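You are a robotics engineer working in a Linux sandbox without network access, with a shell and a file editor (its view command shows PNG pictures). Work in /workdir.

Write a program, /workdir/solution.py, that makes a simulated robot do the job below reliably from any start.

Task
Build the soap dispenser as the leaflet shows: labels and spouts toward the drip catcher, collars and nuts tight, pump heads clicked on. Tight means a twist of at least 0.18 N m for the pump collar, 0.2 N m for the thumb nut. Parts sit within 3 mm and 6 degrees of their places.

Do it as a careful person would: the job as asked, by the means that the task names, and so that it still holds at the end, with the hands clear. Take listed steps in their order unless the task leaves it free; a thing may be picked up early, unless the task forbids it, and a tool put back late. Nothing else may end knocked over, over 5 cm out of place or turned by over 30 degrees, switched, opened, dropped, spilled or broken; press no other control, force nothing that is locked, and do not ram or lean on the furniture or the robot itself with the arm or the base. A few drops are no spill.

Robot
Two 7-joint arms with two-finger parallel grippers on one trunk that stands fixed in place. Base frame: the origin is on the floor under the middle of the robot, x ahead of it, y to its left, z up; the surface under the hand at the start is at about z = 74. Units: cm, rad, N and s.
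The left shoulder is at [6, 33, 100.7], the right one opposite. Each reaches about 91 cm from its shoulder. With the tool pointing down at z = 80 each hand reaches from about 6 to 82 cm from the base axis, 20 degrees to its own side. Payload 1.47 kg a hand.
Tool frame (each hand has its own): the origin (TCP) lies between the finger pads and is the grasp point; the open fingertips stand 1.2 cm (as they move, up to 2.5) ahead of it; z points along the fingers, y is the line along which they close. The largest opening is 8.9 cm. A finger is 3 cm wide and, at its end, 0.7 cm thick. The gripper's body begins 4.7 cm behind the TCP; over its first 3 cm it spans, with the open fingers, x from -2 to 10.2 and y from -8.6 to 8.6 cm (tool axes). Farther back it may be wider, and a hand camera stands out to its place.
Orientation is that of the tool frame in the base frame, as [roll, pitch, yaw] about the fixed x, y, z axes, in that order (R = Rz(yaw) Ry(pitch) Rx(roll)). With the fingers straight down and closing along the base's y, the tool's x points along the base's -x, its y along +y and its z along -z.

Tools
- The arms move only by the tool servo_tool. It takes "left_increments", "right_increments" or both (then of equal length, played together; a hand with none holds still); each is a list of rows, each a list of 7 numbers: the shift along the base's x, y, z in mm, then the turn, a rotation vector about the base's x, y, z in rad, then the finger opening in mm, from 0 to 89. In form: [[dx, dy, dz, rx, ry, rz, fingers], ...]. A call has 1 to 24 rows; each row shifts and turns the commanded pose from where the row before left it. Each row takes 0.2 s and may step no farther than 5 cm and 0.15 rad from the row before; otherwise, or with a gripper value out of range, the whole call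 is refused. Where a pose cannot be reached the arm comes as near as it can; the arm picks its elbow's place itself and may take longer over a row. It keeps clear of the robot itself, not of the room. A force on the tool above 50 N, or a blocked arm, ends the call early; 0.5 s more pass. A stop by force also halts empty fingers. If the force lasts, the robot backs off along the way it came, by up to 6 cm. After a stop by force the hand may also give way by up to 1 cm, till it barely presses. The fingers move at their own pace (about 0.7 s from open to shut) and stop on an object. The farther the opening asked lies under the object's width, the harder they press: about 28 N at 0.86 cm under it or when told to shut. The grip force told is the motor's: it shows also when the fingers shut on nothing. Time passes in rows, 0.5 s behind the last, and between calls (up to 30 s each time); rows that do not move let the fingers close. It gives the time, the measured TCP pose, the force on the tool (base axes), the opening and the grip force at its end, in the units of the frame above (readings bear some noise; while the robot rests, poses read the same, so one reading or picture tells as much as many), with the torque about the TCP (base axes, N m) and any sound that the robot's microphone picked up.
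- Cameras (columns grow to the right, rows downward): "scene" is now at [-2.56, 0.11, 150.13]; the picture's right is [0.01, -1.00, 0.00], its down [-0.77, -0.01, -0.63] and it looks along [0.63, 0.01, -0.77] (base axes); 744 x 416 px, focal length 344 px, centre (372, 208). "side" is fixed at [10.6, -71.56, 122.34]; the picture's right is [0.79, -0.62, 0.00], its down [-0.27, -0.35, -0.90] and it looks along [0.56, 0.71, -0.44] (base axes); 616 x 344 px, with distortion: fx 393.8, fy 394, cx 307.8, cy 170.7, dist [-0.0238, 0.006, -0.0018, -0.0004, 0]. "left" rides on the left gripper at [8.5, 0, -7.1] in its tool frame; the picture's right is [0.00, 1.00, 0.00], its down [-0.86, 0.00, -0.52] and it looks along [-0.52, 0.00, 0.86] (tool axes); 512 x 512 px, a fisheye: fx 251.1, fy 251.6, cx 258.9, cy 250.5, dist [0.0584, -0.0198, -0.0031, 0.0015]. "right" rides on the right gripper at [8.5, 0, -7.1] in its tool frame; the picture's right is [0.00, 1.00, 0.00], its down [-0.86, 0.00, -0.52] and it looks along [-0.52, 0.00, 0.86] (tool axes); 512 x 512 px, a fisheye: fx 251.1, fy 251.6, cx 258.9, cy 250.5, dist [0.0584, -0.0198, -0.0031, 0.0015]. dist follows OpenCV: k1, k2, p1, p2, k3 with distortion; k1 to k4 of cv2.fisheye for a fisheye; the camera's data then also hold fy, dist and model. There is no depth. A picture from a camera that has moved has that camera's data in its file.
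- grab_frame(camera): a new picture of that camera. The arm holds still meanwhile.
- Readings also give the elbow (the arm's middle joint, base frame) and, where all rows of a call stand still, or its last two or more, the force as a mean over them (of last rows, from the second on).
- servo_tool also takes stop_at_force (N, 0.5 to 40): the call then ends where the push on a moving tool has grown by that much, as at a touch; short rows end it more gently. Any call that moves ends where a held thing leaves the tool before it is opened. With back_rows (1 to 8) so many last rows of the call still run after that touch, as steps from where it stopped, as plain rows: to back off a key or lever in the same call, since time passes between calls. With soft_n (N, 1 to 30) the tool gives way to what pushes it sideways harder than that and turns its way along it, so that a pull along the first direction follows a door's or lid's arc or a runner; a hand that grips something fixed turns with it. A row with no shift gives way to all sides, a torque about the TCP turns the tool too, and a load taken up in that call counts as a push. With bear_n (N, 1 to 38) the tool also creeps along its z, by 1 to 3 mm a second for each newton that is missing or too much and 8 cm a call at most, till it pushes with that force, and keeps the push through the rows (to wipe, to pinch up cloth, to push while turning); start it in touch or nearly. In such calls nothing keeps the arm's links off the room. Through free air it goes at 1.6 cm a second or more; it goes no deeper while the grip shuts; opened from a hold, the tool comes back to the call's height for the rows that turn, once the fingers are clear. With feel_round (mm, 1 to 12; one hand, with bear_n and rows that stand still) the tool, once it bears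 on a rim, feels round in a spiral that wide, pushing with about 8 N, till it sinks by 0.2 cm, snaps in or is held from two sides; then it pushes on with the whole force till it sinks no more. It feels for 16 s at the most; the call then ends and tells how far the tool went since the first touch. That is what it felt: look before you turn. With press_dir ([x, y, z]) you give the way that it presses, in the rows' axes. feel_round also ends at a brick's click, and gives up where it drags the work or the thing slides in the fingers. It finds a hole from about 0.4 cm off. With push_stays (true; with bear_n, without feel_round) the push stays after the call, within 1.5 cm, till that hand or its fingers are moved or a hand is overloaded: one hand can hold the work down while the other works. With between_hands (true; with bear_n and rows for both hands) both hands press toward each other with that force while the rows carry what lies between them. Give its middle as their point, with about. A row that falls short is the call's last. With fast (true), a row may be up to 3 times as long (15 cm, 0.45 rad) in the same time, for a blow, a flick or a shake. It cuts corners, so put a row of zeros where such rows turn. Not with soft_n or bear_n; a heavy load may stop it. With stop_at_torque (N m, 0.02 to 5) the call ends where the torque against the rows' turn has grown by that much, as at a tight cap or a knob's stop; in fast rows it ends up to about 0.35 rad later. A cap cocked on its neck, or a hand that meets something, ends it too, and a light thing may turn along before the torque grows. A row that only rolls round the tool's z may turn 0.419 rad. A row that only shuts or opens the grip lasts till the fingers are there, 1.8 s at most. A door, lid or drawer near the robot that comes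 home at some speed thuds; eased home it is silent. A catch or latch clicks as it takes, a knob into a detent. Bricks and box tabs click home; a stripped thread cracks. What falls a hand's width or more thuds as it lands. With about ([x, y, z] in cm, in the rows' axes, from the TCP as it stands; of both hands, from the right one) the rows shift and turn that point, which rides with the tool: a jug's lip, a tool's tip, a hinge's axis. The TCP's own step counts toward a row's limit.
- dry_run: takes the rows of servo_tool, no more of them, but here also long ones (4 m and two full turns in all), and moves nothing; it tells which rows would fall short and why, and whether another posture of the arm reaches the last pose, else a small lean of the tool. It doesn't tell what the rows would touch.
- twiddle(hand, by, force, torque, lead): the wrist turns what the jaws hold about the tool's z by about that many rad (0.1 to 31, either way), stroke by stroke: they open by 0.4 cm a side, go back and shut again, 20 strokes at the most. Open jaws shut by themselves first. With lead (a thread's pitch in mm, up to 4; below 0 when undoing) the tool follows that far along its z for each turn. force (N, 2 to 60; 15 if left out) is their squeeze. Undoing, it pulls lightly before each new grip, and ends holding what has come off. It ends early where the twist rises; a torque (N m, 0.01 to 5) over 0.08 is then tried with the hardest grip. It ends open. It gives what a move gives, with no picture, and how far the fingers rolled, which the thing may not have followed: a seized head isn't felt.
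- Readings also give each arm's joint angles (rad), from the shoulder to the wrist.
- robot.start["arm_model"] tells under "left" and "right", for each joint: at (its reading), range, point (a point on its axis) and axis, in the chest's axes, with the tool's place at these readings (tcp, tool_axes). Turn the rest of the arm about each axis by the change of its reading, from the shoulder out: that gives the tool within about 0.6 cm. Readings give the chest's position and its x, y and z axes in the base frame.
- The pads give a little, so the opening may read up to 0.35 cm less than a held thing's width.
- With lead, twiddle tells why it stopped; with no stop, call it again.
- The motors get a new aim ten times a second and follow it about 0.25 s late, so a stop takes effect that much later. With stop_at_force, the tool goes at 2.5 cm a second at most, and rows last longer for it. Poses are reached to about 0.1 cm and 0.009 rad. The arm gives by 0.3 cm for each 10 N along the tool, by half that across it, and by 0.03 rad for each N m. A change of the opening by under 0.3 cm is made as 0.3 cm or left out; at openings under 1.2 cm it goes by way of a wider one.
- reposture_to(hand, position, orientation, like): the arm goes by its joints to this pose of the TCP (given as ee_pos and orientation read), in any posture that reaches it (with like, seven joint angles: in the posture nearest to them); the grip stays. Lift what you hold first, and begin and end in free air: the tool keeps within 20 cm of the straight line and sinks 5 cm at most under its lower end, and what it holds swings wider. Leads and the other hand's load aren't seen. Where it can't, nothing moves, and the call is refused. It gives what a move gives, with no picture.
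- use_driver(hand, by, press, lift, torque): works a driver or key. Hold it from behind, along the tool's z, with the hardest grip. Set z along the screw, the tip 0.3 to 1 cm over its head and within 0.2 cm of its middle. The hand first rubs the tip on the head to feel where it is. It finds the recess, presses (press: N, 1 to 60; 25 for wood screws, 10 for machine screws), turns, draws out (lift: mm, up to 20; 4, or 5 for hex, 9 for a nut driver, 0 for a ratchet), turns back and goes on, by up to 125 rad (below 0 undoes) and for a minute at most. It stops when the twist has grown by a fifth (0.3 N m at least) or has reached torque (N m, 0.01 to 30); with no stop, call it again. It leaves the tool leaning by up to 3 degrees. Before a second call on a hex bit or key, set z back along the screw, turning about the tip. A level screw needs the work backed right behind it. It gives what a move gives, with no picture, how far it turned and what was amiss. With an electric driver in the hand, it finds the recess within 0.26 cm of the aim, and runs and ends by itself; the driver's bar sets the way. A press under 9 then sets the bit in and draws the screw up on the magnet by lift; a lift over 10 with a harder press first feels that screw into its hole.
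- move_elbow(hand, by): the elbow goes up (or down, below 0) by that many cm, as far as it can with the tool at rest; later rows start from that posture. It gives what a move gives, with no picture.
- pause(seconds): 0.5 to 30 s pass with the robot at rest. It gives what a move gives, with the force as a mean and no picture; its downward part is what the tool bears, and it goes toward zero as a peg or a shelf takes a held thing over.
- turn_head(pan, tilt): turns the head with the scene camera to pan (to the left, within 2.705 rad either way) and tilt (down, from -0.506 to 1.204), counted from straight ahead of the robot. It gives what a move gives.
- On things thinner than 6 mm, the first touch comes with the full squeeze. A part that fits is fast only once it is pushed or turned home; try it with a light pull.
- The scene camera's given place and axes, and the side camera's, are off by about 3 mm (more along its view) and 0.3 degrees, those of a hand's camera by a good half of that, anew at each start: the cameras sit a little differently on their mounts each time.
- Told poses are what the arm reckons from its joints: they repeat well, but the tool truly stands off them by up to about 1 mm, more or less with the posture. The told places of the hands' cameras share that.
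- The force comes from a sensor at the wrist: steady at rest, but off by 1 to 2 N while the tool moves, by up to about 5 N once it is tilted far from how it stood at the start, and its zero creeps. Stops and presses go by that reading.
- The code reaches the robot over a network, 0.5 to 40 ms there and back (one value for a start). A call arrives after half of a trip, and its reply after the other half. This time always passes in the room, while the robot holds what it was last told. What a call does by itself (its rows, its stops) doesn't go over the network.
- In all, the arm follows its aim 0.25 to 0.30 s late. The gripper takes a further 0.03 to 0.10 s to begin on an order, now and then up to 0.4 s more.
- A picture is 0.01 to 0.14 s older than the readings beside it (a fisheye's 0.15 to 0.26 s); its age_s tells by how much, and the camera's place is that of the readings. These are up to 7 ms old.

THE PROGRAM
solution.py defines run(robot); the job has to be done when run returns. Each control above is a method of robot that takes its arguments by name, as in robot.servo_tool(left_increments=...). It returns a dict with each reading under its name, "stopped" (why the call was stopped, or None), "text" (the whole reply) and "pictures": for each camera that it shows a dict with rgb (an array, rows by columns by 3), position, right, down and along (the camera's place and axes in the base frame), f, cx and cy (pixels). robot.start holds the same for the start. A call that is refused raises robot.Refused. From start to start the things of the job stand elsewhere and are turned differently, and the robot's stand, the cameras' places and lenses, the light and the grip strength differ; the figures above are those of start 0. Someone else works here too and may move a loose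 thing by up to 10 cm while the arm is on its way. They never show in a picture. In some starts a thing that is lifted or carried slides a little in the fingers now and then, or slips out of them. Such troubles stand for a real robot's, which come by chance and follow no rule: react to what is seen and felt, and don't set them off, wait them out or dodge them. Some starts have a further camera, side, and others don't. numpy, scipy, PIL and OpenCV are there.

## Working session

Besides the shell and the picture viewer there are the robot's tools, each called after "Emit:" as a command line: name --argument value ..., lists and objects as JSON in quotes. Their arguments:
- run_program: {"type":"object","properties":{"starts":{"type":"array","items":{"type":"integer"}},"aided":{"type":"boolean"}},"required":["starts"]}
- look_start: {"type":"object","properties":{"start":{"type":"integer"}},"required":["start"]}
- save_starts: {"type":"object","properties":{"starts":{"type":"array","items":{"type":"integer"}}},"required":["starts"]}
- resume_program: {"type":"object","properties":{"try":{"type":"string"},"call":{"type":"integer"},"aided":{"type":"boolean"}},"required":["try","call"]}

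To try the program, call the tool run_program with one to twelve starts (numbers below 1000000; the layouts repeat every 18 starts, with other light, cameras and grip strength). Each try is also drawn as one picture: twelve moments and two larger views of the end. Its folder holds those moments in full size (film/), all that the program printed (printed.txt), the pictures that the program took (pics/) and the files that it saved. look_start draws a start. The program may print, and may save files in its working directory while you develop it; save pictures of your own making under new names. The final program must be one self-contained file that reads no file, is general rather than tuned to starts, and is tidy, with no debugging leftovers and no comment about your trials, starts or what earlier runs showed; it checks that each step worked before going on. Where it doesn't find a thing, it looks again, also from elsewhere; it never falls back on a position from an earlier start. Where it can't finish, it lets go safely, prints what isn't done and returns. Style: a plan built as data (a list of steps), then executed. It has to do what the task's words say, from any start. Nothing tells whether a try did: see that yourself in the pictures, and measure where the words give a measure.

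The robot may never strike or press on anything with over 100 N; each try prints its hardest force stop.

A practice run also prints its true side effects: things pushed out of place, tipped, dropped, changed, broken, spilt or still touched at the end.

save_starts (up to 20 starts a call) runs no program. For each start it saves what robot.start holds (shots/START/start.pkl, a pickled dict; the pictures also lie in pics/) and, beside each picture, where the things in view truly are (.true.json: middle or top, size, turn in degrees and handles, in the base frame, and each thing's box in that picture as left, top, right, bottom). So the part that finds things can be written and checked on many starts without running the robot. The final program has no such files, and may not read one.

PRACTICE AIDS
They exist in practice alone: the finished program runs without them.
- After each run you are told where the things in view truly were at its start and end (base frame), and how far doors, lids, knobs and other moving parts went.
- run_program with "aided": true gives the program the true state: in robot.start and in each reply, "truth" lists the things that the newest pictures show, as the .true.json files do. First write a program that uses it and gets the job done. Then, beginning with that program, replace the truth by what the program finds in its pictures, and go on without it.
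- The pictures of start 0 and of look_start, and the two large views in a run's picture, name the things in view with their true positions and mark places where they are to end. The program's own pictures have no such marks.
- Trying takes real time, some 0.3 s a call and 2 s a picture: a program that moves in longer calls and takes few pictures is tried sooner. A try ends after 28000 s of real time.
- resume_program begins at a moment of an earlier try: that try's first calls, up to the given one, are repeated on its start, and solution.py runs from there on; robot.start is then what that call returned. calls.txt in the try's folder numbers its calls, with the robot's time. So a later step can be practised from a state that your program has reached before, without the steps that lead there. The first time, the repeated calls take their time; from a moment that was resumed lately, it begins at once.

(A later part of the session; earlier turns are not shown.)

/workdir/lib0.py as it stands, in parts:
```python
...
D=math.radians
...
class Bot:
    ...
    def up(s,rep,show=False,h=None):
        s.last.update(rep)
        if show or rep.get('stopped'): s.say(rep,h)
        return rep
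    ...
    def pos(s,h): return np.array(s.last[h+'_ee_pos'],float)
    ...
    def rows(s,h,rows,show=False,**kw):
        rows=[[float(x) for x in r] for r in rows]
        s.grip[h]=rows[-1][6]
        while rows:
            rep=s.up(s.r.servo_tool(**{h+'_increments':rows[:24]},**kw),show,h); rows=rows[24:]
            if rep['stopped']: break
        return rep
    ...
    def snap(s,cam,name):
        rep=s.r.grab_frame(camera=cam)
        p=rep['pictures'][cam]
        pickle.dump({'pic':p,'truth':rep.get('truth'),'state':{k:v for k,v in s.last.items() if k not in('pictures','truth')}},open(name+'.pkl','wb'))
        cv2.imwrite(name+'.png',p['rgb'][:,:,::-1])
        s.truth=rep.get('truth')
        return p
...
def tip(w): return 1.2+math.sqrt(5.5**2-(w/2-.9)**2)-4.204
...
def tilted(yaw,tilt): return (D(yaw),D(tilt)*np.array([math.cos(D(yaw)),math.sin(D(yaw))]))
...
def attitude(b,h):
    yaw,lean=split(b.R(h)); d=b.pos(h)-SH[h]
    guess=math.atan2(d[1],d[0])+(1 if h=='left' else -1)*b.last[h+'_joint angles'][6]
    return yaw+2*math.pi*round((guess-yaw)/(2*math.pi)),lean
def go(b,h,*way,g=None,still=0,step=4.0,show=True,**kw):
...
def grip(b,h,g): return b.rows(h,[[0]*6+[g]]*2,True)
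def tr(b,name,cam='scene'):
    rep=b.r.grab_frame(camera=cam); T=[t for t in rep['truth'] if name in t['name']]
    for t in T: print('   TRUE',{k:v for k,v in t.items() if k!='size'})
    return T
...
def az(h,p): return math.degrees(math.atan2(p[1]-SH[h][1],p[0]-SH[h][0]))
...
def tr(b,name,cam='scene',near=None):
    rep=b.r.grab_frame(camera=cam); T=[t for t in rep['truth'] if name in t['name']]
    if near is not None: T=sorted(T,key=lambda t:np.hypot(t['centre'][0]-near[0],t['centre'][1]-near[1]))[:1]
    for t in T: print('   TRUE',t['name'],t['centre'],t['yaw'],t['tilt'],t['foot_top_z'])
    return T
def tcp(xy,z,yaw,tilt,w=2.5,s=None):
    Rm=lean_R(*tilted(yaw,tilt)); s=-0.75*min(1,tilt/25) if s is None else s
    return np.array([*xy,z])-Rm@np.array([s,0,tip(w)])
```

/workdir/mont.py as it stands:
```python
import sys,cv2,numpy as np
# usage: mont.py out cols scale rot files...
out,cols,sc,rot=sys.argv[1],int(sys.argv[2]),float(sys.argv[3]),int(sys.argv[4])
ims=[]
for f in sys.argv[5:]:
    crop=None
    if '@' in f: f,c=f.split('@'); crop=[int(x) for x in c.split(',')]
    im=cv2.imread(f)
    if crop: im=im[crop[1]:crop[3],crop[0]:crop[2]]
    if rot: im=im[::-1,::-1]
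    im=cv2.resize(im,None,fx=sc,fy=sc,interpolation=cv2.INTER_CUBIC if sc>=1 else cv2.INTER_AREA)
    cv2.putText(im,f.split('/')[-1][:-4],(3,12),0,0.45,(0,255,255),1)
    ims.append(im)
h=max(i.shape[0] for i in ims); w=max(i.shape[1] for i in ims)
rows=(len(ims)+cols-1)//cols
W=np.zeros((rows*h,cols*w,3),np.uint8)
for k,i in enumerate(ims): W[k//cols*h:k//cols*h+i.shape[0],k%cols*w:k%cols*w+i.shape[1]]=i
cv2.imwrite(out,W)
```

Emit:
resume_program --try "006_start0" --call 112 --aided true

```text
start 0: the program ran to its end; ended at 477 s after 82 calls; force stops 0; side effects: none; picture: runs/008_start0/film.png
truly, at the start (base frame, cm): shampoo bottle middle [80.2, 10.4, 79.5], turned 24.0 degrees; pump tube middle [76.1, -29.1, 81.3], turned 56.0 degrees; conditioner bottle middle [71.3, 22.7, 79.5], turned 49.0 degrees; pump tube middle [73.0, -33.7, 81.3], turned 56.0 degrees; body wash bottle middle [47.8, -1.3, 79.5], turned 4.0 degrees; pump tube middle [69.9, -38.2, 81.3], turned 56.0 degrees; lock bar middle [59.1, 32.4, 74.4], turned -90.0 degrees; drip catcher middle [43.5, 22.2, 74.8], turned -63.0 degrees; pump collar middle [58.3, -21.5, 75.2], turned 92.0 degrees; pump head middle [49.3, -21.9, 75.4], turned -88.0 degrees; pump collar middle [58.6, -27.9, 75.2], turned 92.0 degrees; pump head middle [49.6, -28.3, 75.4], turned -88.0 degrees; pump collar middle [58.8, -34.3, 75.2], turned 92.0 degrees; pump head middle [49.8, -34.7, 75.4], turned -88.0 degrees; thumb nut middle [58.0, -40.0, 75.1], turned 92.0 degrees; thumb nut middle [50.0, -40.4, 75.1], turned 92.0 degrees
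truly, at the end (base frame, cm): shampoo bottle middle [70.0, 7.0, 80.7], turned -89.0 degrees; pump tube middle [70.0, 7.0, 83.4], turned 85.0 degrees; conditioner bottle middle [70.0, 0.1, 80.7], turned -90.0 degrees; pump tube middle [70.0, 0.1, 83.4], turned 6.0 degrees; body wash bottle middle [70.0, -7.0, 80.7], turned -89.0 degrees; pump tube middle [70.0, -7.0, 83.4], turned 83.0 degrees; lock bar middle [70.0, -0.1, 85.0], turned -90.0 degrees; drip catcher middle [63.8, -0.1, 76.0], turned -90.0 degrees; pump collar middle [70.0, 7.0, 85.9], turned 106.0 degrees; pump head middle [49.3, -21.9, 75.4], turned -88.0 degrees; pump collar middle [70.0, 0.1, 86.0], turned -152.0 degrees; pump head middle [49.6, -28.3, 75.4], turned -88.0 degrees; pump collar middle [70.0, -7.0, 85.9], turned -75.0 degrees; pump head middle [49.8, -34.7, 75.4], turned -88.0 degrees; thumb nut middle [58.0, -40.0, 75.1], turned 92.0 degrees; thumb nut middle [50.0, -40.4, 75.1], turned 92.0 degrees
.99 yaw -89.7 lean -0,-0.1 F 0,0.2,-0.1 T -0.03,0,0 w 7.04 g 0.1 
   TRUE lock bar [59.1, 32.4, 74.4] -90.0 0 [74.0, 74.9]
428.0 l p 59.09,42.34,76.33 yaw -90.2 lean 0.2,-0.1 F 0,-0.4,0.3 T 0.06,0,0 w 6.23 g 0.0 
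429.4 l p 59.09,42.34,76.33 yaw -90.2 lean 0.2,-0.1 F -0.1,0,0.4 T -0.09,-0.04,-0.05 w 4.99 g 28.4 
431.1 l p 59.09,42.42,81.39 yaw -90.2 lean 0.2,0.2 F 0,0.5,-2.3 T 0.14,0,0 w 4.99 g 27.9 
   TRUE lock bar [59.1, 32.5, 79.4] -90.0 0 [78.9, 80.0]
433.8 l p 59.16,42.43,76.36 yaw -90.2 lean 0.2,-0.1 F -0.1,0.5,-2 T 0.07,-0.01,-0.01 w 4.99 g 27.5 
   TRUE lock bar [59.1, 32.4, 74.4] -90.0 0 [74.0, 74.9]
439.3 l p 59,35.87,76.3 yaw -89.9 lean -0,-0 F 0.1,0,0.2 T 0,0.02,0.01 w 6.17 g 0.0 
440.7 l p 59.02,35.87,76.35 yaw -89.9 lean -0,-0 F 0.4,0.4,0.1 T -0.01,-0.01,-0.01 w 4.99 g 28.0 
442.4 l p 59.17,35.95,81.32 yaw -89.9 lean 0,0.2 F -0.1,0.4,-1.7 T 0.01,-0.02,0 w 4.99 g 28.0 
   TRUE lock bar [59.1, 32.5, 79.4] -90.0 0 [78.9, 79.9]
445.1 l p 59.05,35.89,76.36 yaw -89.9 lean 0,0.1 F 0,0.5,-1.1 T -0.18,0.06,-0.05 w 4.99 g 28.0 
   TRUE lock bar [59.0, 32.4, 74.4] -90.0 0 [74.0, 74.9]
451.1 l p 58.96,42.66,76.51 yaw -90.1 lean -0.3,-24.9 F -0.6,-0.3,3.3 T 0.09,-0.01,0 w 6.17 g 0.0 
453.0 l p 59.05,42.77,76.71 yaw -90.2 lean -0.1,-24.8 F 1.4,0.8,6.3 T 0.04,0.2,-0.09 w 4.99 g 27.7 
454.8 l p 58.98,42.53,81.21 yaw -90.1 lean -0.1,-25.1 F 0.7,0.5,-1 T 0.23,0.09,-0.03 w 4.99 g 27.9 
   TRUE lock bar [58.9, 32.2, 79.0] -90.0 0 [78.5, 79.5]
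457.6 l p 58.92,42.7,76.71 yaw -90.1 lean -0.1,-25.2 F 1,0.2,-0.7 T 0.29,0.12,-0.04 w 4.99 g 28.2 stopped in row 2 (left hand): force
   TRUE lock bar [58.9, 32.4, 74.4] -90.0 0 [74.0, 74.9]
463.4 l p 58.9,36.04,76.36 yaw -90.0 lean -0,-12.1 F 0.3,0.5,0.4 T -0.07,0.04,0 w 6.17 g 0.0 
464.8 l p 58.94,36.13,76.56 yaw -89.9 lean 0.1,-12.1 F -2.2,-0.1,6.6 T 0.04,0.08,-0.03 w 4.99 g 28.0 
466.6 l p 58.91,35.85,81.11 yaw -89.9 lean 0.1,-11.9 F 0.2,0.4,-1.5 T 0.05,0.02,0.01 w 4.99 g 28.0 
   TRUE lock bar [58.9, 32.1, 79.0] -90.0 0 [78.5, 79.5]
470.4 l p 69.95,3.66,93.61 yaw -89.9 lean 0.1,-12 F -0.1,0.4,-1.4 T 0.05,-0.03,0.02 w 4.99 g 27.5 
   TRUE lock bar [69.9, -0.1, 91.5] -90.0 0 [91.0, 92.0]
474.2 l p 70.04,3.65,87.11 yaw -89.9 lean 0.1,-12 F 0.1,0.4,-1.3 T 0.02,0.02,0.02 w 4.99 g 27.6 stopped in row 2 (left hand): force
   TRUE lock bar [70.0, -0.1, 85.0] -90.0 0 [84.5, 85.5]
477.2 l p 69.96,3.62,92.94 yaw -89.9 lean 0.1,-12 F 0.4,0.6,0.5 T -0.07,0.04,0 w 6.17 g 0.0 
   TRUE lock bar [70.0, -0.1, 85.0] -90.0 0 [84.5, 85.4]
```

```bash
cd /workdir; head -12 runs/008_start0/printed.txt | cut -c1-250; python3 mont.py v/a.png 3 1 0 runs/008_start0/bar{0,1,3,5,6,7}.png; tail -3 runs/008_start0/calls.txt
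```

```text
margin [70.    -7.    93.751] 0.9
193.9 r p 69.96,-7.04,88.64 yaw 22.2 lean 0.1,0.1 F -0.1,0,-0.1 T -0.01,0.01,0 w 3.19 g 28.0 stopped in row 2 (right hand): force
264.1 r p 70.1,-7.06,88.09 yaw 13.3 lean -0.1,0.8 F -0.1,-0.1,0.2 T 0.02,-0.02,0 w 4.84 g 0.1 fingers rolled: 15.586 | strokes: 8 | stopped: the twist at the wrist rose to the torque asked for
   TRUE pump collar [70.0, -7.0, 85.9] -75.0 0 [85.0, 86.7]
277.2 r p 69.9,-0.04,88.85 yaw 26.9 lean 8,4.2 F 0,-0.4,0.3 T -0.01,0.03,-0.01 w 3.19 g 28.4 stopped in row 2 (right hand): force
281.5 r p 69.82,-0.09,88.31 yaw 27.6 lean 4.4,2.3 F 0.1,0,0.5 T 0,0.03,0 w 4.53 g 0.1 
336.4 r p 69.31,-0.34,89.39 yaw 36.3 lean 4.7,2.2 F 0.9,-1,0.9 T -0.01,0.02,-0.01 w 1.4 g 28.5 fingers rolled: 12.392 | strokes: 5 | stopped: the grip shut on nothing
   TRUE pump collar [70.0, 0.1, 86.0] -152.0 0 [85.1, 86.8]
349.8 r p 69.82,6.87,88.7 yaw 32.3 lean 15.3,9.5 F 0,-0.1,1.2 T 0.03,0.01,0 w 3.19 g 28.2 stopped in row 2 (right hand): force
359.2 l p 69.98,7.01,88.27 yaw -22.2 lean 0.2,-0 F -0.1,-0.1,0 T 0.01,-0.02,0 w 4.53 g 0.0 
418.9 l p 70.06,7.04,87.72 yaw 15.9 lean 0.2,0.4 F -0.2,0.2,0.4 T -0.04,-0.05,0.01 w 4.84 g 0.1 fingers rolled: 12.497 | strokes: 7 | stopped: the twist at the wrist rose to the torque asked for
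   TRUE pump collar [70.0, 7.0, 85.9] 106.0 0 [85.0, 86.7]
192 477.2 s servo_tool
193 477.2 s grab_frame
194 477.2 s grab_frame
```

View /workdir/v/a.png

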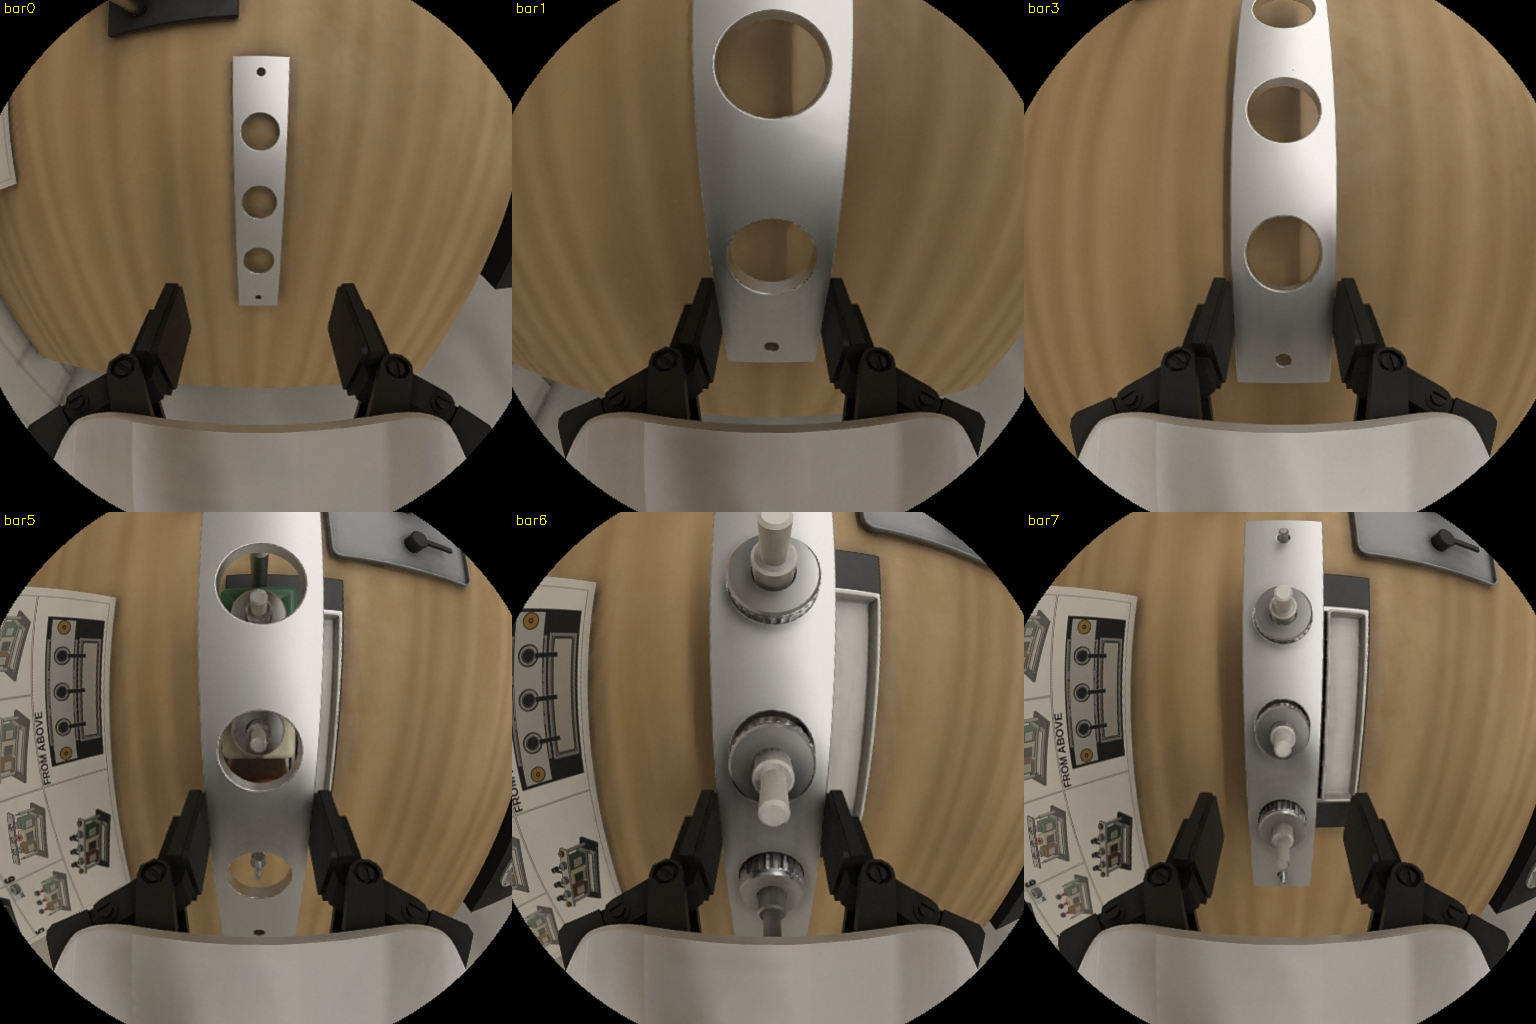

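```bash
cd /workdir; cat > exp.py <<'EOF'
def run(robot):
    b=Bot(robot); L,R='left','right'; q=dict(show=False)
    def tw(h,**k):
        rep=b.up(robot.twiddle(hand=h,**k),True,h); b.grip[h]=b.last[h+'_grip_width']*10; return rep
    go(b,L,([55,35,100],tilted(0,15)),**q)
    for k,(xy,y,t) in enumerate([((58.0,-40.0),-12.5,0),((50.0,-40.4),12.5,20)]):
        y0=0; y1=az(R,(70,y)); zz=74.65+0.9*math.sin(D(t))
        p=tcp(xy,zz,y0,t,2.5)
        go(b,R,([*b.pos(R)[:2]-[3,0],95],),([*p[:2],95],tilted(y0,t)),(p+[0,0,4],),g=40,still=3,**q); b.snap(R,f'nut{k}a')
        go(b,R,(p,),still=3,**q);  b.snap(R,f'nut{k}b')
        grip(b,R,0)
        p=tcp((70,y),zz,y1,t,2.5)+[0,0,86.65-74.4]
        go(b,R,(b.pos(R)+[0,0,18],),(p+[0,0,5.8],tilted(y1,t)),still=3,**q); b.snap(R,f'nut{k}c')
        go(b,R,(p+[0,0,1],),still=3); b.snap(R,f'nut{k}d'); tr(b,'nut',R,(70,y))
        go(b,R,(p+[0,0,-1.5],),step=0.2,stop_at_force=4); b.snap(R,f'nut{k}e'); tr(b,'nut',R,(70,y))
        h=R
        if k:
            go(b,R,g=40,still=3,**q); go(b,R,(b.pos(R)+[0,0,5],),still=3,**q); b.snap(R,f'nut{k}f'); T=tr(b,'nut',R,(70,y))[0]
            go(b,R,([45,-40,100],tilted(0,20)),**q); h=L
            a=az(h,(70,y))
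            p=np.array([70,y,T['foot_top_z'][0]+0.25+tip(2.5)])
            go(b,h,(p+[0,0,5],tilted(a,4)),(p,tilted(a,0)),g=40,still=2)
        for i in range(8):
            rep=tw(h,by=6.28,lead=1,torque=0.28); tr(b,'nut',h,(70,y))
            if rep['stopped']: break
        b.snap(h,f'nut{k}g')
        go(b,h,(b.pos(h)+[0,0,5],(attitude(b,h)[0],tilted(az(h,(70,y)),8)[1])),still=3); b.snap(h,f'nut{k}h')
    go(b,L,([55,35,100],tilted(0,15)),**q)
    for k,(c,y,t) in enumerate([((49.8,-34.7),-7,5),((49.6,-28.3),0,14),((49.3,-21.9),7,25)]):
        xy=np.array(c)+2.0*np.array([math.cos(D(2)),math.sin(D(2))])
        zz=74.9+0.9*math.sin(D(t))
        p=tcp(xy,zz,2,t,2.4)
        go(b,R,([*b.pos(R)[:2]-[3,0],97],),([*p[:2],97],tilted(2,t)),(p+[0,0,4],),g=40,still=3,**q); b.snap(R,f'head{k}a')
        go(b,R,(p,),still=3,**q);  b.snap(R,f'head{k}b')
        grip(b,R,0)
        p=tcp((70,y),zz,0,t,2.4)+[0,0,90.2-74.4]
        go(b,R,(b.pos(R)+[0,0,19],),(p+[0,0,3],tilted(0,t)),still=3); b.snap(R,f'head{k}c')
        go(b,R,(p+[0,0,0.5],),still=3); b.snap(R,f'head{k}d'); tr(b,'head',R,(68,y))
        for f in (4,8,8,8):
            rep=go(b,R,(b.pos(R)+[0,0,-2.4],),step=0.1,stop_at_force=f); tr(b,'head',R,(68,y)); tr(b,'tube',R,(70,y))
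            if 'click' in rep['text']: break
        b.snap(R,f'head{k}e')
        go(b,R,g=40,still=3,**q); go(b,R,(b.pos(R)+[0,0,5],),still=3,**q); b.snap(R,f'head{k}f'); tr(b,'head',R,(68,y))
    go(b,R,([45,-40,100],tilted(0,20)),**q)
EOF
cat lib0.py exp.py > solution.py
```

```text
(no output)
```

Emit:
resume_program --try "008_start0" --call 194 --aided true

```text
start 0: the program ran to its end; ended at 964 s after 148 calls; force stops 0; side effects: none; picture: runs/009_start0/film.png
truly, at the start (base frame, cm): shampoo bottle middle [80.2, 10.4, 79.5], turned 24.0 degrees; pump tube middle [76.1, -29.1, 81.3], turned 56.0 degrees; conditioner bottle middle [71.3, 22.7, 79.5], turned 49.0 degrees; pump tube middle [73.0, -33.7, 81.3], turned 56.0 degrees; body wash bottle middle [47.8, -1.3, 79.5], turned 4.0 degrees; pump tube middle [69.9, -38.2, 81.3], turned 56.0 degrees; lock bar middle [59.1, 32.4, 74.4], turned -90.0 degrees; drip catcher middle [43.5, 22.2, 74.8], turned -63.0 degrees; pump collar middle [58.3, -21.5, 75.2], turned 92.0 degrees; pump head middle [49.3, -21.9, 75.4], turned -88.0 degrees; pump collar middle [58.6, -27.9, 75.2], turned 92.0 degrees; pump head middle [49.6, -28.3, 75.4], turned -88.0 degrees; pump collar middle [58.8, -34.3, 75.2], turned 92.0 degrees; pump head middle [49.8, -34.7, 75.4], turned -88.0 degrees; thumb nut middle [58.0, -40.0, 75.1], turned 92.0 degrees; thumb nut middle [50.0, -40.4, 75.1], turned 92.0 degrees
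truly, at the end (base frame, cm): shampoo bottle middle [70.0, 7.0, 80.7], turned -89.0 degrees; pump tube middle [70.0, 7.0, 83.4], turned 85.0 degrees; conditioner bottle middle [70.0, 0.1, 80.7], turned -90.0 degrees; pump tube middle [70.1, 0.1, 83.4], turned 6.0 degrees; body wash bottle middle [70.0, -7.0, 80.7], turned -89.0 degrees; pump tube middle [70.0, -7.0, 83.4], turned 83.0 degrees; lock bar middle [70.0, -0.1, 85.0], turned -90.0 degrees; drip catcher middle [63.8, -0.1, 76.0], turned -90.0 degrees; pump collar middle [70.0, 7.0, 85.9], turned 106.0 degrees; pump head middle [68.0, 7.0, 90.5], turned -89.0 degrees; pump collar middle [70.0, 0.1, 86.0], turned -152.0 degrees; pump head middle [68.0, 0.1, 90.5], turned -90.0 degrees; pump collar middle [70.0, -7.0, 85.9], turned -75.0 degrees; pump head middle [68.0, -7.0, 90.5], turned -90.0 degrees; thumb nut middle [70.0, -12.5, 86.1], turned 87.0 degrees; thumb nut middle [70.0, 12.5, 86.1], turned 109.0 degrees
T 0.04,0.05,0.01 w 2.39 g 27.8 
   TRUE pump head [68.0, 0.0, 91.8] -90.0 0 [90.8, 92.9]
923.7 r p 69.88,-0.03,92.99 yaw 0.0 lean 14,0.1 F 0.3,-0.2,1.4 T 0.07,0.06,0.01 w 2.39 g 27.9 stopped in row 14 (right hand): force
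   TRUE pump head [68.1, 0.0, 90.9] -90.0 0 [89.8, 91.9]
   TRUE pump tube [70.1, 0.0, 83.4] 6.0 0 [76.7, 90.2]
926.7 r p 69.89,-0.01,92.63 yaw 0.0 lean 14,0.1 F 0,-0.3,1.1 T 0.05,0.04,0.01 w 2.39 g 28.3 stopped in row 12 (right hand): force
   TRUE pump head [68.1, 0.0, 90.5] -90.0 0 [89.5, 91.6]
   TRUE pump tube [70.1, 0.0, 83.4] 6.0 0 [76.7, 90.2]
929.0 r p 69.86,0.05,92.64 yaw 0.0 lean 14.3,0.2 F 0,-0.5,1.4 T 0.06,0.07,0.02 w 2.39 g 27.9 stopped in row 8 (right hand): force
   TRUE pump head [68.1, 0.1, 90.5] -90.0 0 [89.5, 91.6]
   TRUE pump tube [70.1, 0.1, 83.4] 6.0 0 [76.7, 90.2]
931.2 r p 69.86,0.02,92.64 yaw 0.0 lean 14.5,0.3 F 0.1,-0.5,1.3 T 0.06,0.08,0.02 w 2.39 g 27.5 stopped in row 8 (right hand): force
   TRUE pump head [68.1, 0.1, 90.5] -90.0 1 [89.4, 91.6]
   TRUE pump tube [70.1, 0.1, 83.4] 6.0 0 [76.7, 90.2]
   TRUE pump head [68.0, 0.1, 90.5] -90.0 1 [89.4, 91.6]
940.6 r p 50.9,-21.85,77.88 yaw 1.7 lean 25,0.4 F 0.5,-0.3,0.6 T 0.05,0.08,0.02 w 2.39 g 27.6 
944.6 r p 69.67,7.05,96.6 yaw 0.2 lean 25.2,0.3 F 0.5,-0.4,0.6 T 0.05,0.09,0.02 w 2.39 g 28.0 
946.0 r p 69.61,6.96,94.16 yaw 0.2 lean 25.2,0.2 F 0.6,-0.4,0.7 T 0.06,0.12,0.02 w 2.39 g 27.9 
   TRUE pump head [67.9, 7.0, 91.8] -89.0 1 [90.7, 92.8]
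949.3 r p 69.64,6.96,93.29 yaw 0.2 lean 25.2,0.2 F 0.9,-0.6,1.3 T 0.07,0.09,0.03 w 2.39 g 27.5 stopped in row 13 (right hand): force
   TRUE pump head [68.0, 7.0, 90.9] -89.0 0 [89.8, 92.0]
   TRUE pump tube [70.0, 7.0, 83.4] 85.0 0 [76.7, 90.2]
952.4 r p 69.67,6.94,92.94 yaw 0.3 lean 25.3,0.3 F 1.2,-0.3,1.6 T 0.03,0.11,0.01 w 2.39 g 27.3 stopped in row 13 (right hand): force
   TRUE pump head [68.0, 7.0, 90.5] -89.0 1 [89.5, 91.6]
   TRUE pump tube [70.0, 7.0, 83.4] 85.0 0 [76.7, 90.2]
954.6 r p 69.67,6.94,92.94 yaw 0.2 lean 25.2,0.3 F 1.1,-0.5,1.5 T 0.05,0.07,0.02 w 2.39 g 28.7 stopped in row 9 (right hand): force
   TRUE pump head [68.0, 7.0, 90.5] -89.0 1 [89.5, 91.6]
   TRUE pump tube [70.0, 7.0, 83.4] 85.0 0 [76.7, 90.2]
957.1 r p 69.69,6.93,92.93 yaw 0.2 lean 25.1,0.3 F 0.7,-0.2,1.9 T 0.03,0.08,0.01 w 2.39 g 27.6 stopped in row 9 (right hand): force
   TRUE pump head [68.0, 7.0, 90.5] -89.0 1 [89.5, 91.6]
   TRUE pump tube [70.0, 7.0, 83.4] 85.0 0 [76.7, 90.2]
   TRUE pump head [68.0, 7.0, 90.5] -89.0 0 [89.5, 91.6]
```

```bash
cd /workdir; cat runs/009_start0/printed.txt | cut -c1-250
```

```text
486.6 r p 57.99,-39.97,77.09 yaw 0.0 lean -0,-0 F 0.1,-0.3,0.5 T 0.05,0.03,0 w 2.48 g 28.0 
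492.0 r p 69.97,-12.47,90.35 yaw 17.7 lean 0.2,0.2 F 0,-0.2,-0.3 T 0.03,0,0 w 2.48 g 27.5 
   TRUE thumb nut [70.0, -12.4, 88.4] 108.0 1 [87.7, 89.1]
494.7 r p 69.96,-12.55,88.69 yaw 17.7 lean 0.2,0.2 F 0.1,-0.3,0.7 T 0.03,0.03,-0.01 w 2.48 g 28.0 stopped in row 11 (right hand): force
   TRUE thumb nut [70.0, -12.5, 86.7] 108.0 0 [86.0, 87.4]
514.0 r p 70.01,-12.52,88.63 yaw -162.1 lean -0.1,-0.3 F 0,-0.4,0.4 T 0.06,0,0 w 3.81 g 0.0 fingers rolled: 6.283 | strokes: 3
   TRUE thumb nut [70.0, -12.5, 86.6] 109.0 0 [85.9, 87.3]
541.8 r p 70,-12.53,88.54 yaw -162.2 lean -0.1,-0.1 F 0,-0.2,0.5 T 0.03,0,0 w 3.81 g 0.0 fingers rolled: 6.283 | strokes: 3
   TRUE thumb nut [70.0, -12.5, 86.5] 108.0 0 [85.8, 87.2]
569.6 r p 70.01,-12.54,88.49 yaw -162.1 lean 0.1,0.2 F 0,-0.2,0.4 T 0.04,0,0 w 3.81 g 0.1 fingers rolled: 6.283 | strokes: 3
   TRUE thumb nut [70.0, -12.5, 86.4] 108.0 0 [85.7, 87.1]
597.4 r p 69.97,-12.53,88.43 yaw -161.9 lean 0.3,0.1 F -0.2,-0.4,0.5 T 0.06,-0.03,0 w 3.81 g 0.0 fingers rolled: 6.283 | strokes: 3
   TRUE thumb nut [70.0, -12.5, 86.3] 108.0 0 [85.6, 87.0]
624.9 r p 70,-12.5,88.34 yaw -161.8 lean 0.6,-0.2 F 0.2,-0.3,0.3 T 0.05,0.01,0 w 3.81 g 0.0 fingers rolled: 6.283 | strokes: 3
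   TRUE thumb nut [70.0, -12.5, 86.2] 108.0 0 [85.5, 86.9]
652.8 r p 70.02,-12.5,88.18 yaw -161.6 lean 0.4,-0.5 F -0.3,-0.4,0.4 T 0.07,-0.05,0 w 3.81 g 0.1 fingers rolled: 6.283 | strokes: 3
   TRUE thumb nut [70.0, -12.5, 86.1] 109.0 0 [85.4, 86.8]
673.5 r p 70.1,-12.52,88.23 yaw -3.0 lean 0.3,-0.3 F -0.3,-0.5,0.5 T 0.09,-0.06,0 w 3.84 g 0.1 fingers rolled: 0.175 | strokes: 2 | stopped: the twist at the wrist rose to the torque asked for
   TRUE thumb nut [70.0, -12.5, 86.1] 87.0 0 [85.4, 86.8]
675.1 r p 70.11,-12.49,93.21 yaw -3.0 lean 7.8,2.2 F 0,-0.6,0.8 T 0.09,-0.01,0.01 w 3.84 g 0.0 
682.0 r p 49.62,-40.38,77.48 yaw 0.2 lean 19.7,0.2 F 0.5,-0.5,0.6 T 0.1,0.08,0.03 w 2.51 g 27.8 
margin [69.767 12.334 95.548] 0.36
688.8 r p 69.75,12.31,90.81 yaw 35.4 lean 16.3,12 F 0,-0.5,0.5 T 0.05,0.03,0.03 w 2.51 g 27.9 
   TRUE thumb nut [70.0, 12.6, 88.5] 127.0 1 [87.7, 89.2]
691.4 r p 69.77,12.31,89.46 yaw 35.4 lean 16.3,12 F -0.3,-0.9,0.9 T 0,0.03,0.01 w 2.51 g 27.4 stopped in row 10 (right hand): force
   TRUE thumb nut [70.0, 12.6, 87.1] 127.0 1 [86.4, 87.8]
margin [69.77 12.31 94.47] 0.71
   TRUE thumb nut [70.0, 12.5, 86.7] 126.0 0 [86.0, 87.4]
700.9 l p 69.96,12.52,88.68 yaw -17.7 lean 0.2,0 F -0.1,0.3,0.2 T -0.05,-0.02,0 w 3.97 g 0.1 
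729.6 l p 70.07,12.52,88.72 yaw -17.9 lean 0.2,0.3 F 0,0.5,-0.5 T -0.08,-0.02,0.01 w 3.88 g 0.0 fingers rolled: 6.283 | strokes: 4
   TRUE thumb nut [70.0, 12.5, 86.6] 125.0 0 [85.9, 87.3]
758.2 l p 70.08,12.51,88.59 yaw -17.5 lean 0.1,0.3 F -0.3,0.6,-0.3 T -0.09,-0.06,0.01 w 3.91 g 0.1 fingers rolled: 6.283 | strokes: 4
   TRUE thumb nut [70.0, 12.5, 86.5] 120.0 0 [85.8, 87.2]
786.9 l p 70.04,12.51,88.44 yaw -17.3 lean 0.2,0.7 F -0.3,0.4,-0.6 T -0.06,-0.05,0 w 3.81 g 0.2 fingers rolled: 6.283 | strokes: 4
   TRUE thumb nut [70.0, 12.5, 86.4] 119.0 0 [85.7, 87.1]
814.9 l p 69.97,12.51,88.34 yaw -17.6 lean -0.2,1.5 F 0,0.3,-0.4 T -0.04,-0.01,0 w 3.81 g 0.0 fingers rolled: 6.283 | strokes: 4
   TRUE thumb nut [70.0, 12.5, 86.3] 118.0 0 [85.6, 87.0]
843.9 l p 70.03,12.49,88.15 yaw -17.3 lean -0.3,2.2 F -0.3,0.2,-0.6 T -0.03,-0.06,0.02 w 3.81 g 0.1 fingers rolled: 6.283 | strokes: 4
   TRUE thumb nut [70.0, 12.5, 86.2] 118.0 0 [85.5, 86.9]
880.0 l p 69.96,12.5,88.05 yaw -25.5 lean -0.1,2.3 F -0.1,0.3,-0.5 T -0.04,-0.03,0.01 w 3.81 g 0.0 fingers rolled: 5.794 | strokes: 5 | stopped: the twist at the wrist rose to the torque asked for
   TRUE thumb nut [70.0, 12.5, 86.1] 109.0 0 [85.4, 86.8]
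881.6 l p 69.96,12.46,93.08 yaw -25.4 lean 7.5,-2.3 F -0.4,0.1,0 T -0.02,-0.05,0.02 w 3.81 g 0.1 
889.6 r p 51.67,-34.69,77.44 yaw 2.1 lean 5,0.1 F -0.1,-0.2,0.6 T 0.04,-0.02,-0.01 w 2.36 g 27.5 
893.5 r p 69.98,-6.88,96.26 yaw -0.0 lean 4.8,-0.2 F -0.3,-0.5,0.4 T 0.08,-0.06,0 w 2.36 g 27.8 
895.0 r p 69.92,-7.08,93.8 yaw -0.1 lean 4.8,-0.2 F -0.2,-0.5,0.4 T 0.08,-0.04,0 w 2.36 g 27.5 
   TRUE pump head [68.0, -7.0, 91.8] -90.0 0 [90.8, 92.9]
898.2 r p 69.93,-7.04,92.88 yaw -0.1 lean 4.8,-0.2 F 0.2,-0.3,1.2 T 0.04,-0.02,0 w 2.36 g 27.4 stopped in row 13 (right hand): force
   TRUE pump head [68.0, -7.0, 90.9] -90.0 0 [89.9, 92.0]
   TRUE pump tube [70.0, -7.0, 83.4] 83.0 0 [76.7, 90.2]
901.1 r p 69.92,-7.03,92.52 yaw -0.1 lean 5,-0.2 F -0.2,-0.5,0.9 T 0.04,0.01,0 w 2.36 g 27.8 stopped in row 11 (right hand): force
   TRUE pump head [68.0, -7.0, 90.5] -90.0 0 [89.5, 91.6]
   TRUE pump tube [70.0, -7.0, 83.4] 83.0 0 [76.7, 90.2]
903.2 r p 69.92,-7.03,92.52 yaw -0.1 lean 5,-0.2 F -0.4,-0.7,1.1 T 0.08,0.02,0 w 2.36 g 27.9 stopped in row 8 (right hand): force
   TRUE pump head [68.0, -7.0, 90.5] -90.0 0 [89.5, 91.6]
   TRUE pump tube [70.0, -7.0, 83.4] 83.0 0 [76.7, 90.2]
905.4 r p 69.93,-7.03,92.52 yaw -0.1 lean 5,-0.2 F -0.6,-0.5,1 T 0.06,0,0.01 w 2.36 g 27.6 stopped in row 8 (right hand): force
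   TRUE pump head [68.0, -7.0, 90.5] -90.0 0 [89.5, 91.6]
   TRUE pump tube [70.0, -7.0, 83.4] 83.0 0 [76.7, 90.2]
   TRUE pump head [68.0, -7.0, 90.5] -90.0 0 [89.5, 91.6]
914.8 r p 51.36,-28.27,77.59 yaw 2.1 lean 13.9,0.6 F 0.2,-0.4,0.6 T 0.07,0.04,0.01 w 2.39 g 28.0 
918.8 r p 69.84,0.07,96.4 yaw 0.0 lean 14,0.1 F 0.2,-0.3,0.4 T 0.05,0.04,0.01 w 2.39 g 28.0 
920.2 r p 69.85,-0.01,93.93 yaw 0.0 lean 14.1,0.1 F 0.2,-0.2,0.7 T 0.04,0.05,0.01 w 2.39 g 27.8 
   TRUE pump head [68.0, 0.0, 91.8] -90.0 0 [90.8, 92.9]
923.7 r p 69.88,-0.03,92.99 yaw 0.0 lean 14,0.1 F 0.3,-0.2,1.4 T 0.07,0.06,0.01 w 2.39 g 27.9 stopped in row 14 (right hand): force
   TRUE pump head [68.1, 0.0, 90.9] -90.0 0 [89.8, 91.9]
   TRUE pump tube [70.1, 0.0, 83.4] 6.0 0 [76.7, 90.2]
926.7 r p 69.89,-0.01,92.63 yaw 0.0 lean 14,0.1 F 0,-0.3,1.1 T 0.05,0.04,0.01 w 2.39 g 28.3 stopped in row 12 (right hand): force
   TRUE pump head [68.1, 0.0, 90.5] -90.0 0 [89.5, 91.6]
   TRUE pump tube [70.1, 0.0, 83.4] 6.0 0 [76.7, 90.2]
929.0 r p 69.86,0.05,92.64 yaw 0.0 lean 14.3,0.2 F 0,-0.5,1.4 T 0.06,0.07,0.02 w 2.39 g 27.9 stopped in row 8 (right hand): force
   TRUE pump head [68.1, 0.1, 90.5] -90.0 0 [89.5, 91.6]
   TRUE pump tube [70.1, 0.1, 83.4] 6.0 0 [76.7, 90.2]
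931.2 r p 69.86,0.02,92.64 yaw 0.0 lean 14.5,0.3 F 0.1,-0.5,1.3 T 0.06,0.08,0.02 w 2.39 g 27.5 stopped in row 8 (right hand): force
   TRUE pump head [68.1, 0.1, 90.5] -90.0 1 [89.4, 91.6]
   TRUE pump tube [70.1, 0.1, 83.4] 6.0 0 [76.7, 90.2]
   TRUE pump head [68.0, 0.1, 90.5] -90.0 1 [89.4, 91.6]
940.6 r p 50.9,-21.85,77.88 yaw 1.7 lean 25,0.4 F 0.5,-0.3,0.6 T 0.05,0.08,0.02 w 2.39 g 27.6 
944.6 r p 69.67,7.05,96.6 yaw 0.2 lean 25.2,0.3 F 0.5,-0.4,0.6 T 0.05,0.09,0.02 w 2.39 g 28.0 
946.0 r p 69.61,6.96,94.16 yaw 0.2 lean 25.2,0.2 F 0.6,-0.4,0.7 T 0.06,0.12,0.02 w 2.39 g 27.9 
   TRUE pump head [67.9, 7.0, 91.8] -89.0 1 [90.7, 92.8]
949.3 r p 69.64,6.96,93.29 yaw 0.2 lean 25.2,0.2 F 0.9,-0.6,1.3 T 0.07,0.09,0.03 w 2.39 g 27.5 stopped in row 13 (right hand): force
   TRUE pump head [68.0, 7.0, 90.9] -89.0 0 [89.8, 92.0]
   TRUE pump tube [70.0, 7.0, 83.4] 85.0 0 [76.7, 90.2]
952.4 r p 69.67,6.94,92.94 yaw 0.3 lean 25.3,0.3 F 1.2,-0.3,1.6 T 0.03,0.11,0.01 w 2.39 g 27.3 stopped in row 13 (right hand): force
   TRUE pump head [68.0, 7.0, 90.5] -89.0 1 [89.5, 91.6]
   TRUE pump tube [70.0, 7.0, 83.4] 85.0 0 [76.7, 90.2]
954.6 r p 69.67,6.94,92.94 yaw 0.2 lean 25.2,0.3 F 1.1,-0.5,1.5 T 0.05,0.07,0.02 w 2.39 g 28.7 stopped in row 9 (right hand): force
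   TRUE pump head [68.0, 7.0, 90.5] -89.0 1 [89.5, 91.6]
   TRUE pump tube [70.0, 7.0, 83.4] 85.0 0 [76.7, 90.2]
957.1 r p 69.69,6.93,92.93 yaw 0.2 lean 25.1,0.3 F 0.7,-0.2,1.9 T 0.03,0.08,0.01 w 2.39 g 27.6 stopped in row 9 (right hand): force
   TRUE pump head [68.0, 7.0, 90.5] -89.0 1 [89.5, 91.6]
   TRUE pump tube [70.0, 7.0, 83.4] 85.0 0 [76.7, 90.2]
   TRUE pump head [68.0, 7.0, 90.5] -89.0 0 [89.5, 91.6]
```

```bash
cd /workdir; grep -n "" runs/009_start0/calls.txt | sed -n '262,345p' | awk '{printf "%s ", $0; if (NR%4==0) print ""}' | cut -c1-200; python3 mont.py v/a.png 4 0.75 0 runs/009_start0/{nut0a,nut0b,nut0d,nut0h,nut1d,nut1f,head0a,head0b,head0d,head0f,head2d,head2f}.png
```

```text
262:262 886.6 s grab_frame 263:263 888.2 s servo_tool 264:264 888.2 s grab_frame 265:265 889.6 s servo_tool 
266:266 893.5 s servo_tool 267:267 893.6 s grab_frame 268:268 895.0 s servo_tool 269:269 895.0 s grab_frame 
270:270 895.0 s grab_frame 271:271 898.2 s servo_tool 272:272 898.2 s grab_frame 273:273 898.3 s grab_frame 
274:274 901.1 s servo_tool 275:275 901.1 s grab_frame 276:276 901.1 s grab_frame 277:277 903.2 s servo_tool 
278:278 903.2 s grab_frame 279:279 903.3 s grab_frame 280:280 905.4 s servo_tool 281:281 905.4 s grab_frame 
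282:282 905.4 s grab_frame 283:283 905.4 s grab_frame 284:284 906.8 s servo_tool 285:285 908.4 s servo_tool 
286:286 908.4 s grab_frame 287:287 908.5 s grab_frame 288:288 912.0 s servo_tool 289:289 912.0 s grab_frame 
290:290 913.6 s servo_tool 291:291 913.6 s grab_frame 292:292 914.8 s servo_tool 293:293 918.8 s servo_tool 
294:294 918.8 s grab_frame 295:295 920.2 s servo_tool 296:296 920.2 s grab_frame 297:297 920.3 s grab_frame 
298:298 923.7 s servo_tool 299:299 923.7 s grab_frame 300:300 923.7 s grab_frame 301:301 926.7 s servo_tool 
302:302 926.7 s grab_frame 303:303 926.8 s grab_frame 304:304 929.0 s servo_tool 305:305 929.0 s grab_frame 
306:306 929.0 s grab_frame 307:307 931.2 s servo_tool 308:308 931.2 s grab_frame 309:309 931.2 s grab_frame 
310:310 931.2 s grab_frame 311:311 932.6 s servo_tool 312:312 934.2 s servo_tool 313:313 934.2 s grab_frame 
314:314 934.3 s grab_frame 315:315 937.8 s servo_tool 316:316 937.8 s grab_frame 317:317 939.4 s servo_tool 
318:318 939.4 s grab_frame 319:319 940.6 s servo_tool 320:320 944.6 s servo_tool 321:321 944.6 s grab_frame 
322:322 946.0 s servo_tool 323:323 946.0 s grab_frame 324:324 946.1 s grab_frame 325:325 949.3 s servo_tool 
326:326 949.3 s grab_frame 327:327 949.3 s grab_frame 328:328 952.4 s servo_tool 329:329 952.4 s grab_frame 
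330:330 952.4 s grab_frame 331:331 954.6 s servo_tool 332:332 954.7 s grab_frame 333:333 954.7 s grab_frame 
334:334 957.1 s servo_tool 335:335 957.1 s grab_frame 336:336 957.1 s grab_frame 337:337 957.1 s grab_frame 
338:338 958.5 s servo_tool 339:339 960.1 s servo_tool 340:340 960.1 s grab_frame 341:341 960.1 s grab_frame 
342:342 963.7 s servo_tool 
```

View /workdir/v/a.png

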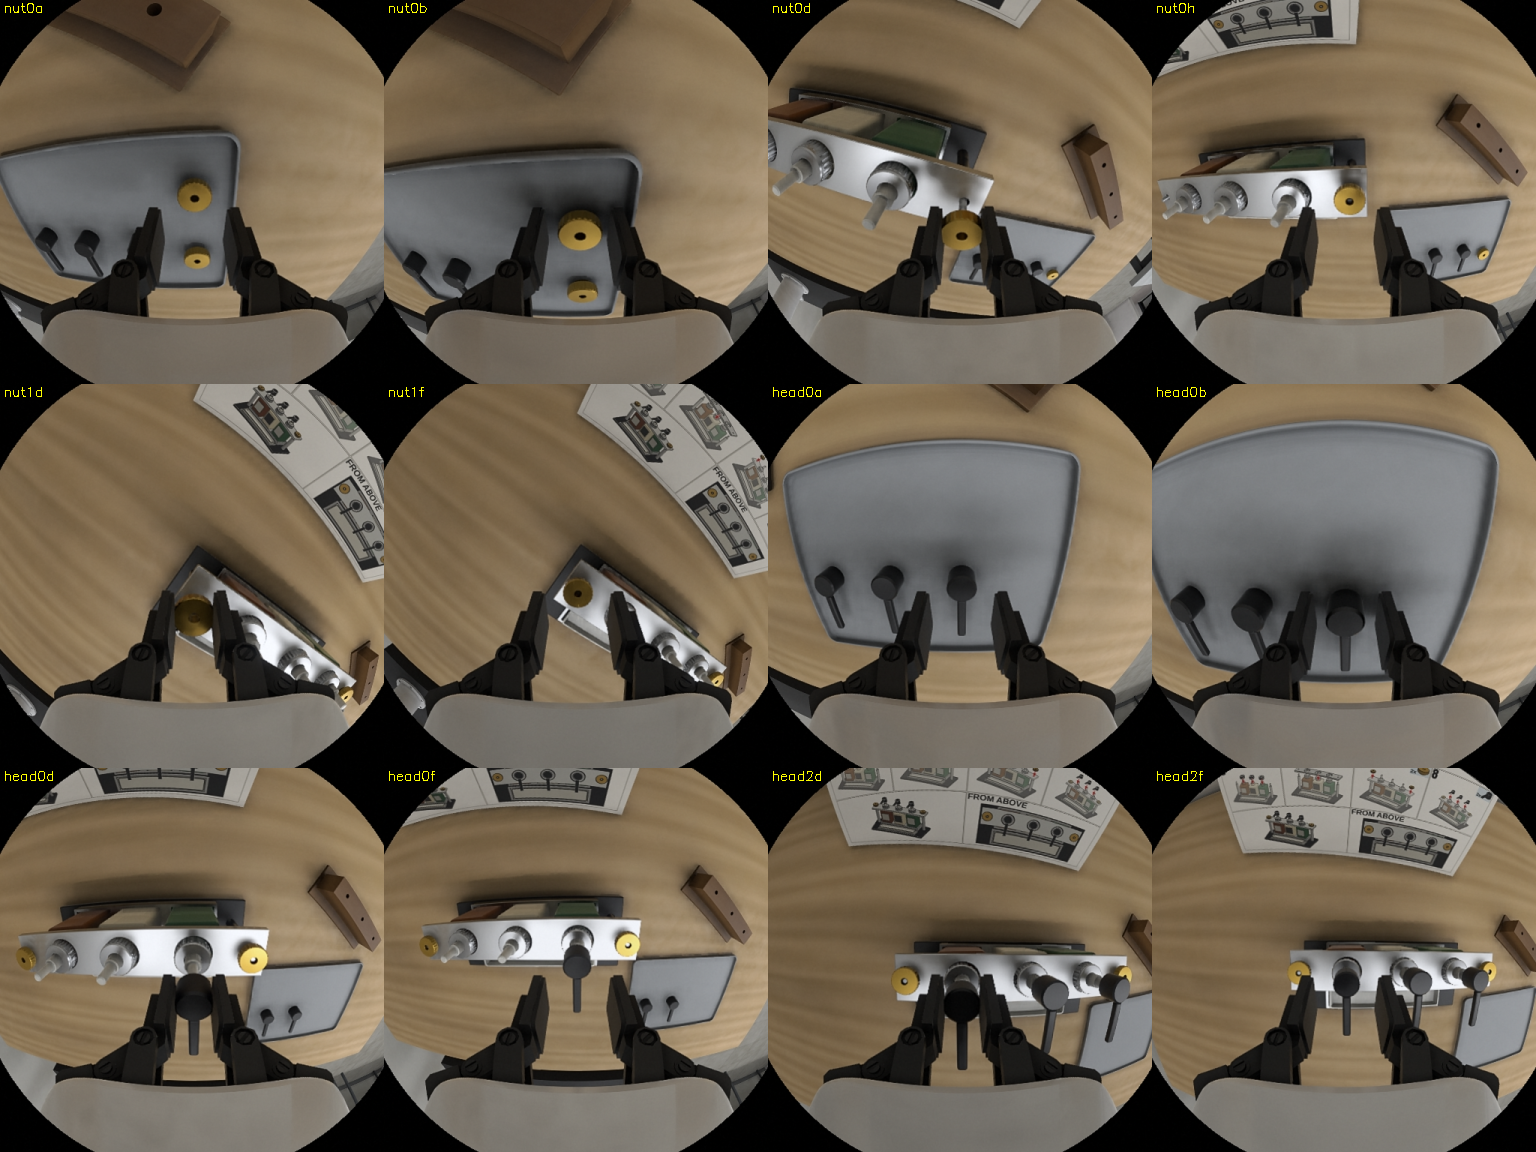

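```bash
cd /workdir; cat > exp.py <<'EOF'
def run(robot):
    b=Bot(robot); L,R='left','right'; q=dict(show=False); b.grip[R]=0
    for f in (12,18,26):
        rep=go(b,R,(b.pos(R)+[0,0,-1.8],),step=0.1,stop_at_force=f); tr(b,'head',R,(68,7)); print([k for k in rep if not k.startswith(('left','right'))])
        if 'click' in rep['text']: print(rep['text'][-400:])
    go(b,R,(b.pos(R)+[0,0,1.0],),step=0.1,stop_at_force=4);  tr(b,'head',R,(68,7))
    go(b,R,g=40,still=3,**q); go(b,R,(b.pos(R)+[0,0,5],),still=3,**q); b.snap(R,f'head2')
    p=tcp((70,0),74.9+0.9*math.sin(D(14)),0,14,2.4)+[0,0,89.5-74.4]
    go(b,R,(p+[0,0,5],tilted(0,14)),(p,),still=2); grip(b,R,0)
    go(b,R,(b.pos(R)+[0,0,0.6],),step=0.1,stop_at_force=4);  tr(b,'head',R,(68,0))
    for f in (10,14,18,22,28):
        rep=b.rows(R,[[0]*7]*6,True,bear_n=f,press_dir=[0,0,-1]); tr(b,'head',R,(68,0))
        if 'click' in rep['text']: break
    go(b,R,g=40,still=3,**q); go(b,R,(b.pos(R)+[0,0,5],),still=3,**q)
    p=tcp((70,-7),74.9+0.9*math.sin(D(5)),0,5,2.4)+[0,0,89.5-74.4]
    go(b,R,(p+[0,0,5],tilted(0,5)),(p,),still=2); grip(b,R,0)
    rep=go(b,R,(b.pos(R)+[0,0,-2],),step=0.1,stop_at_force=28); tr(b,'head',R,(68,-7))
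    rep=b.rows(R,[[0,0,0,0,0,0.02,0]]*5,True); tr(b,'head',R,(68,-7)); tr(b,'tube',R,(70,-7))
    rep=b.rows(R,[[0,0,0,0,0,-0.02,0]]*5,True); tr(b,'head',R,(68,-7))
    go(b,R,g=40,still=3,**q); go(b,R,(b.pos(R)+[0,0,5],),still=3,**q); b.snap(R,f'head0')
    go(b,R,([45,-40,100],tilted(0,20)),**q)
EOF
cat lib0.py exp.py > solution.py
```

```text
(no output)
```

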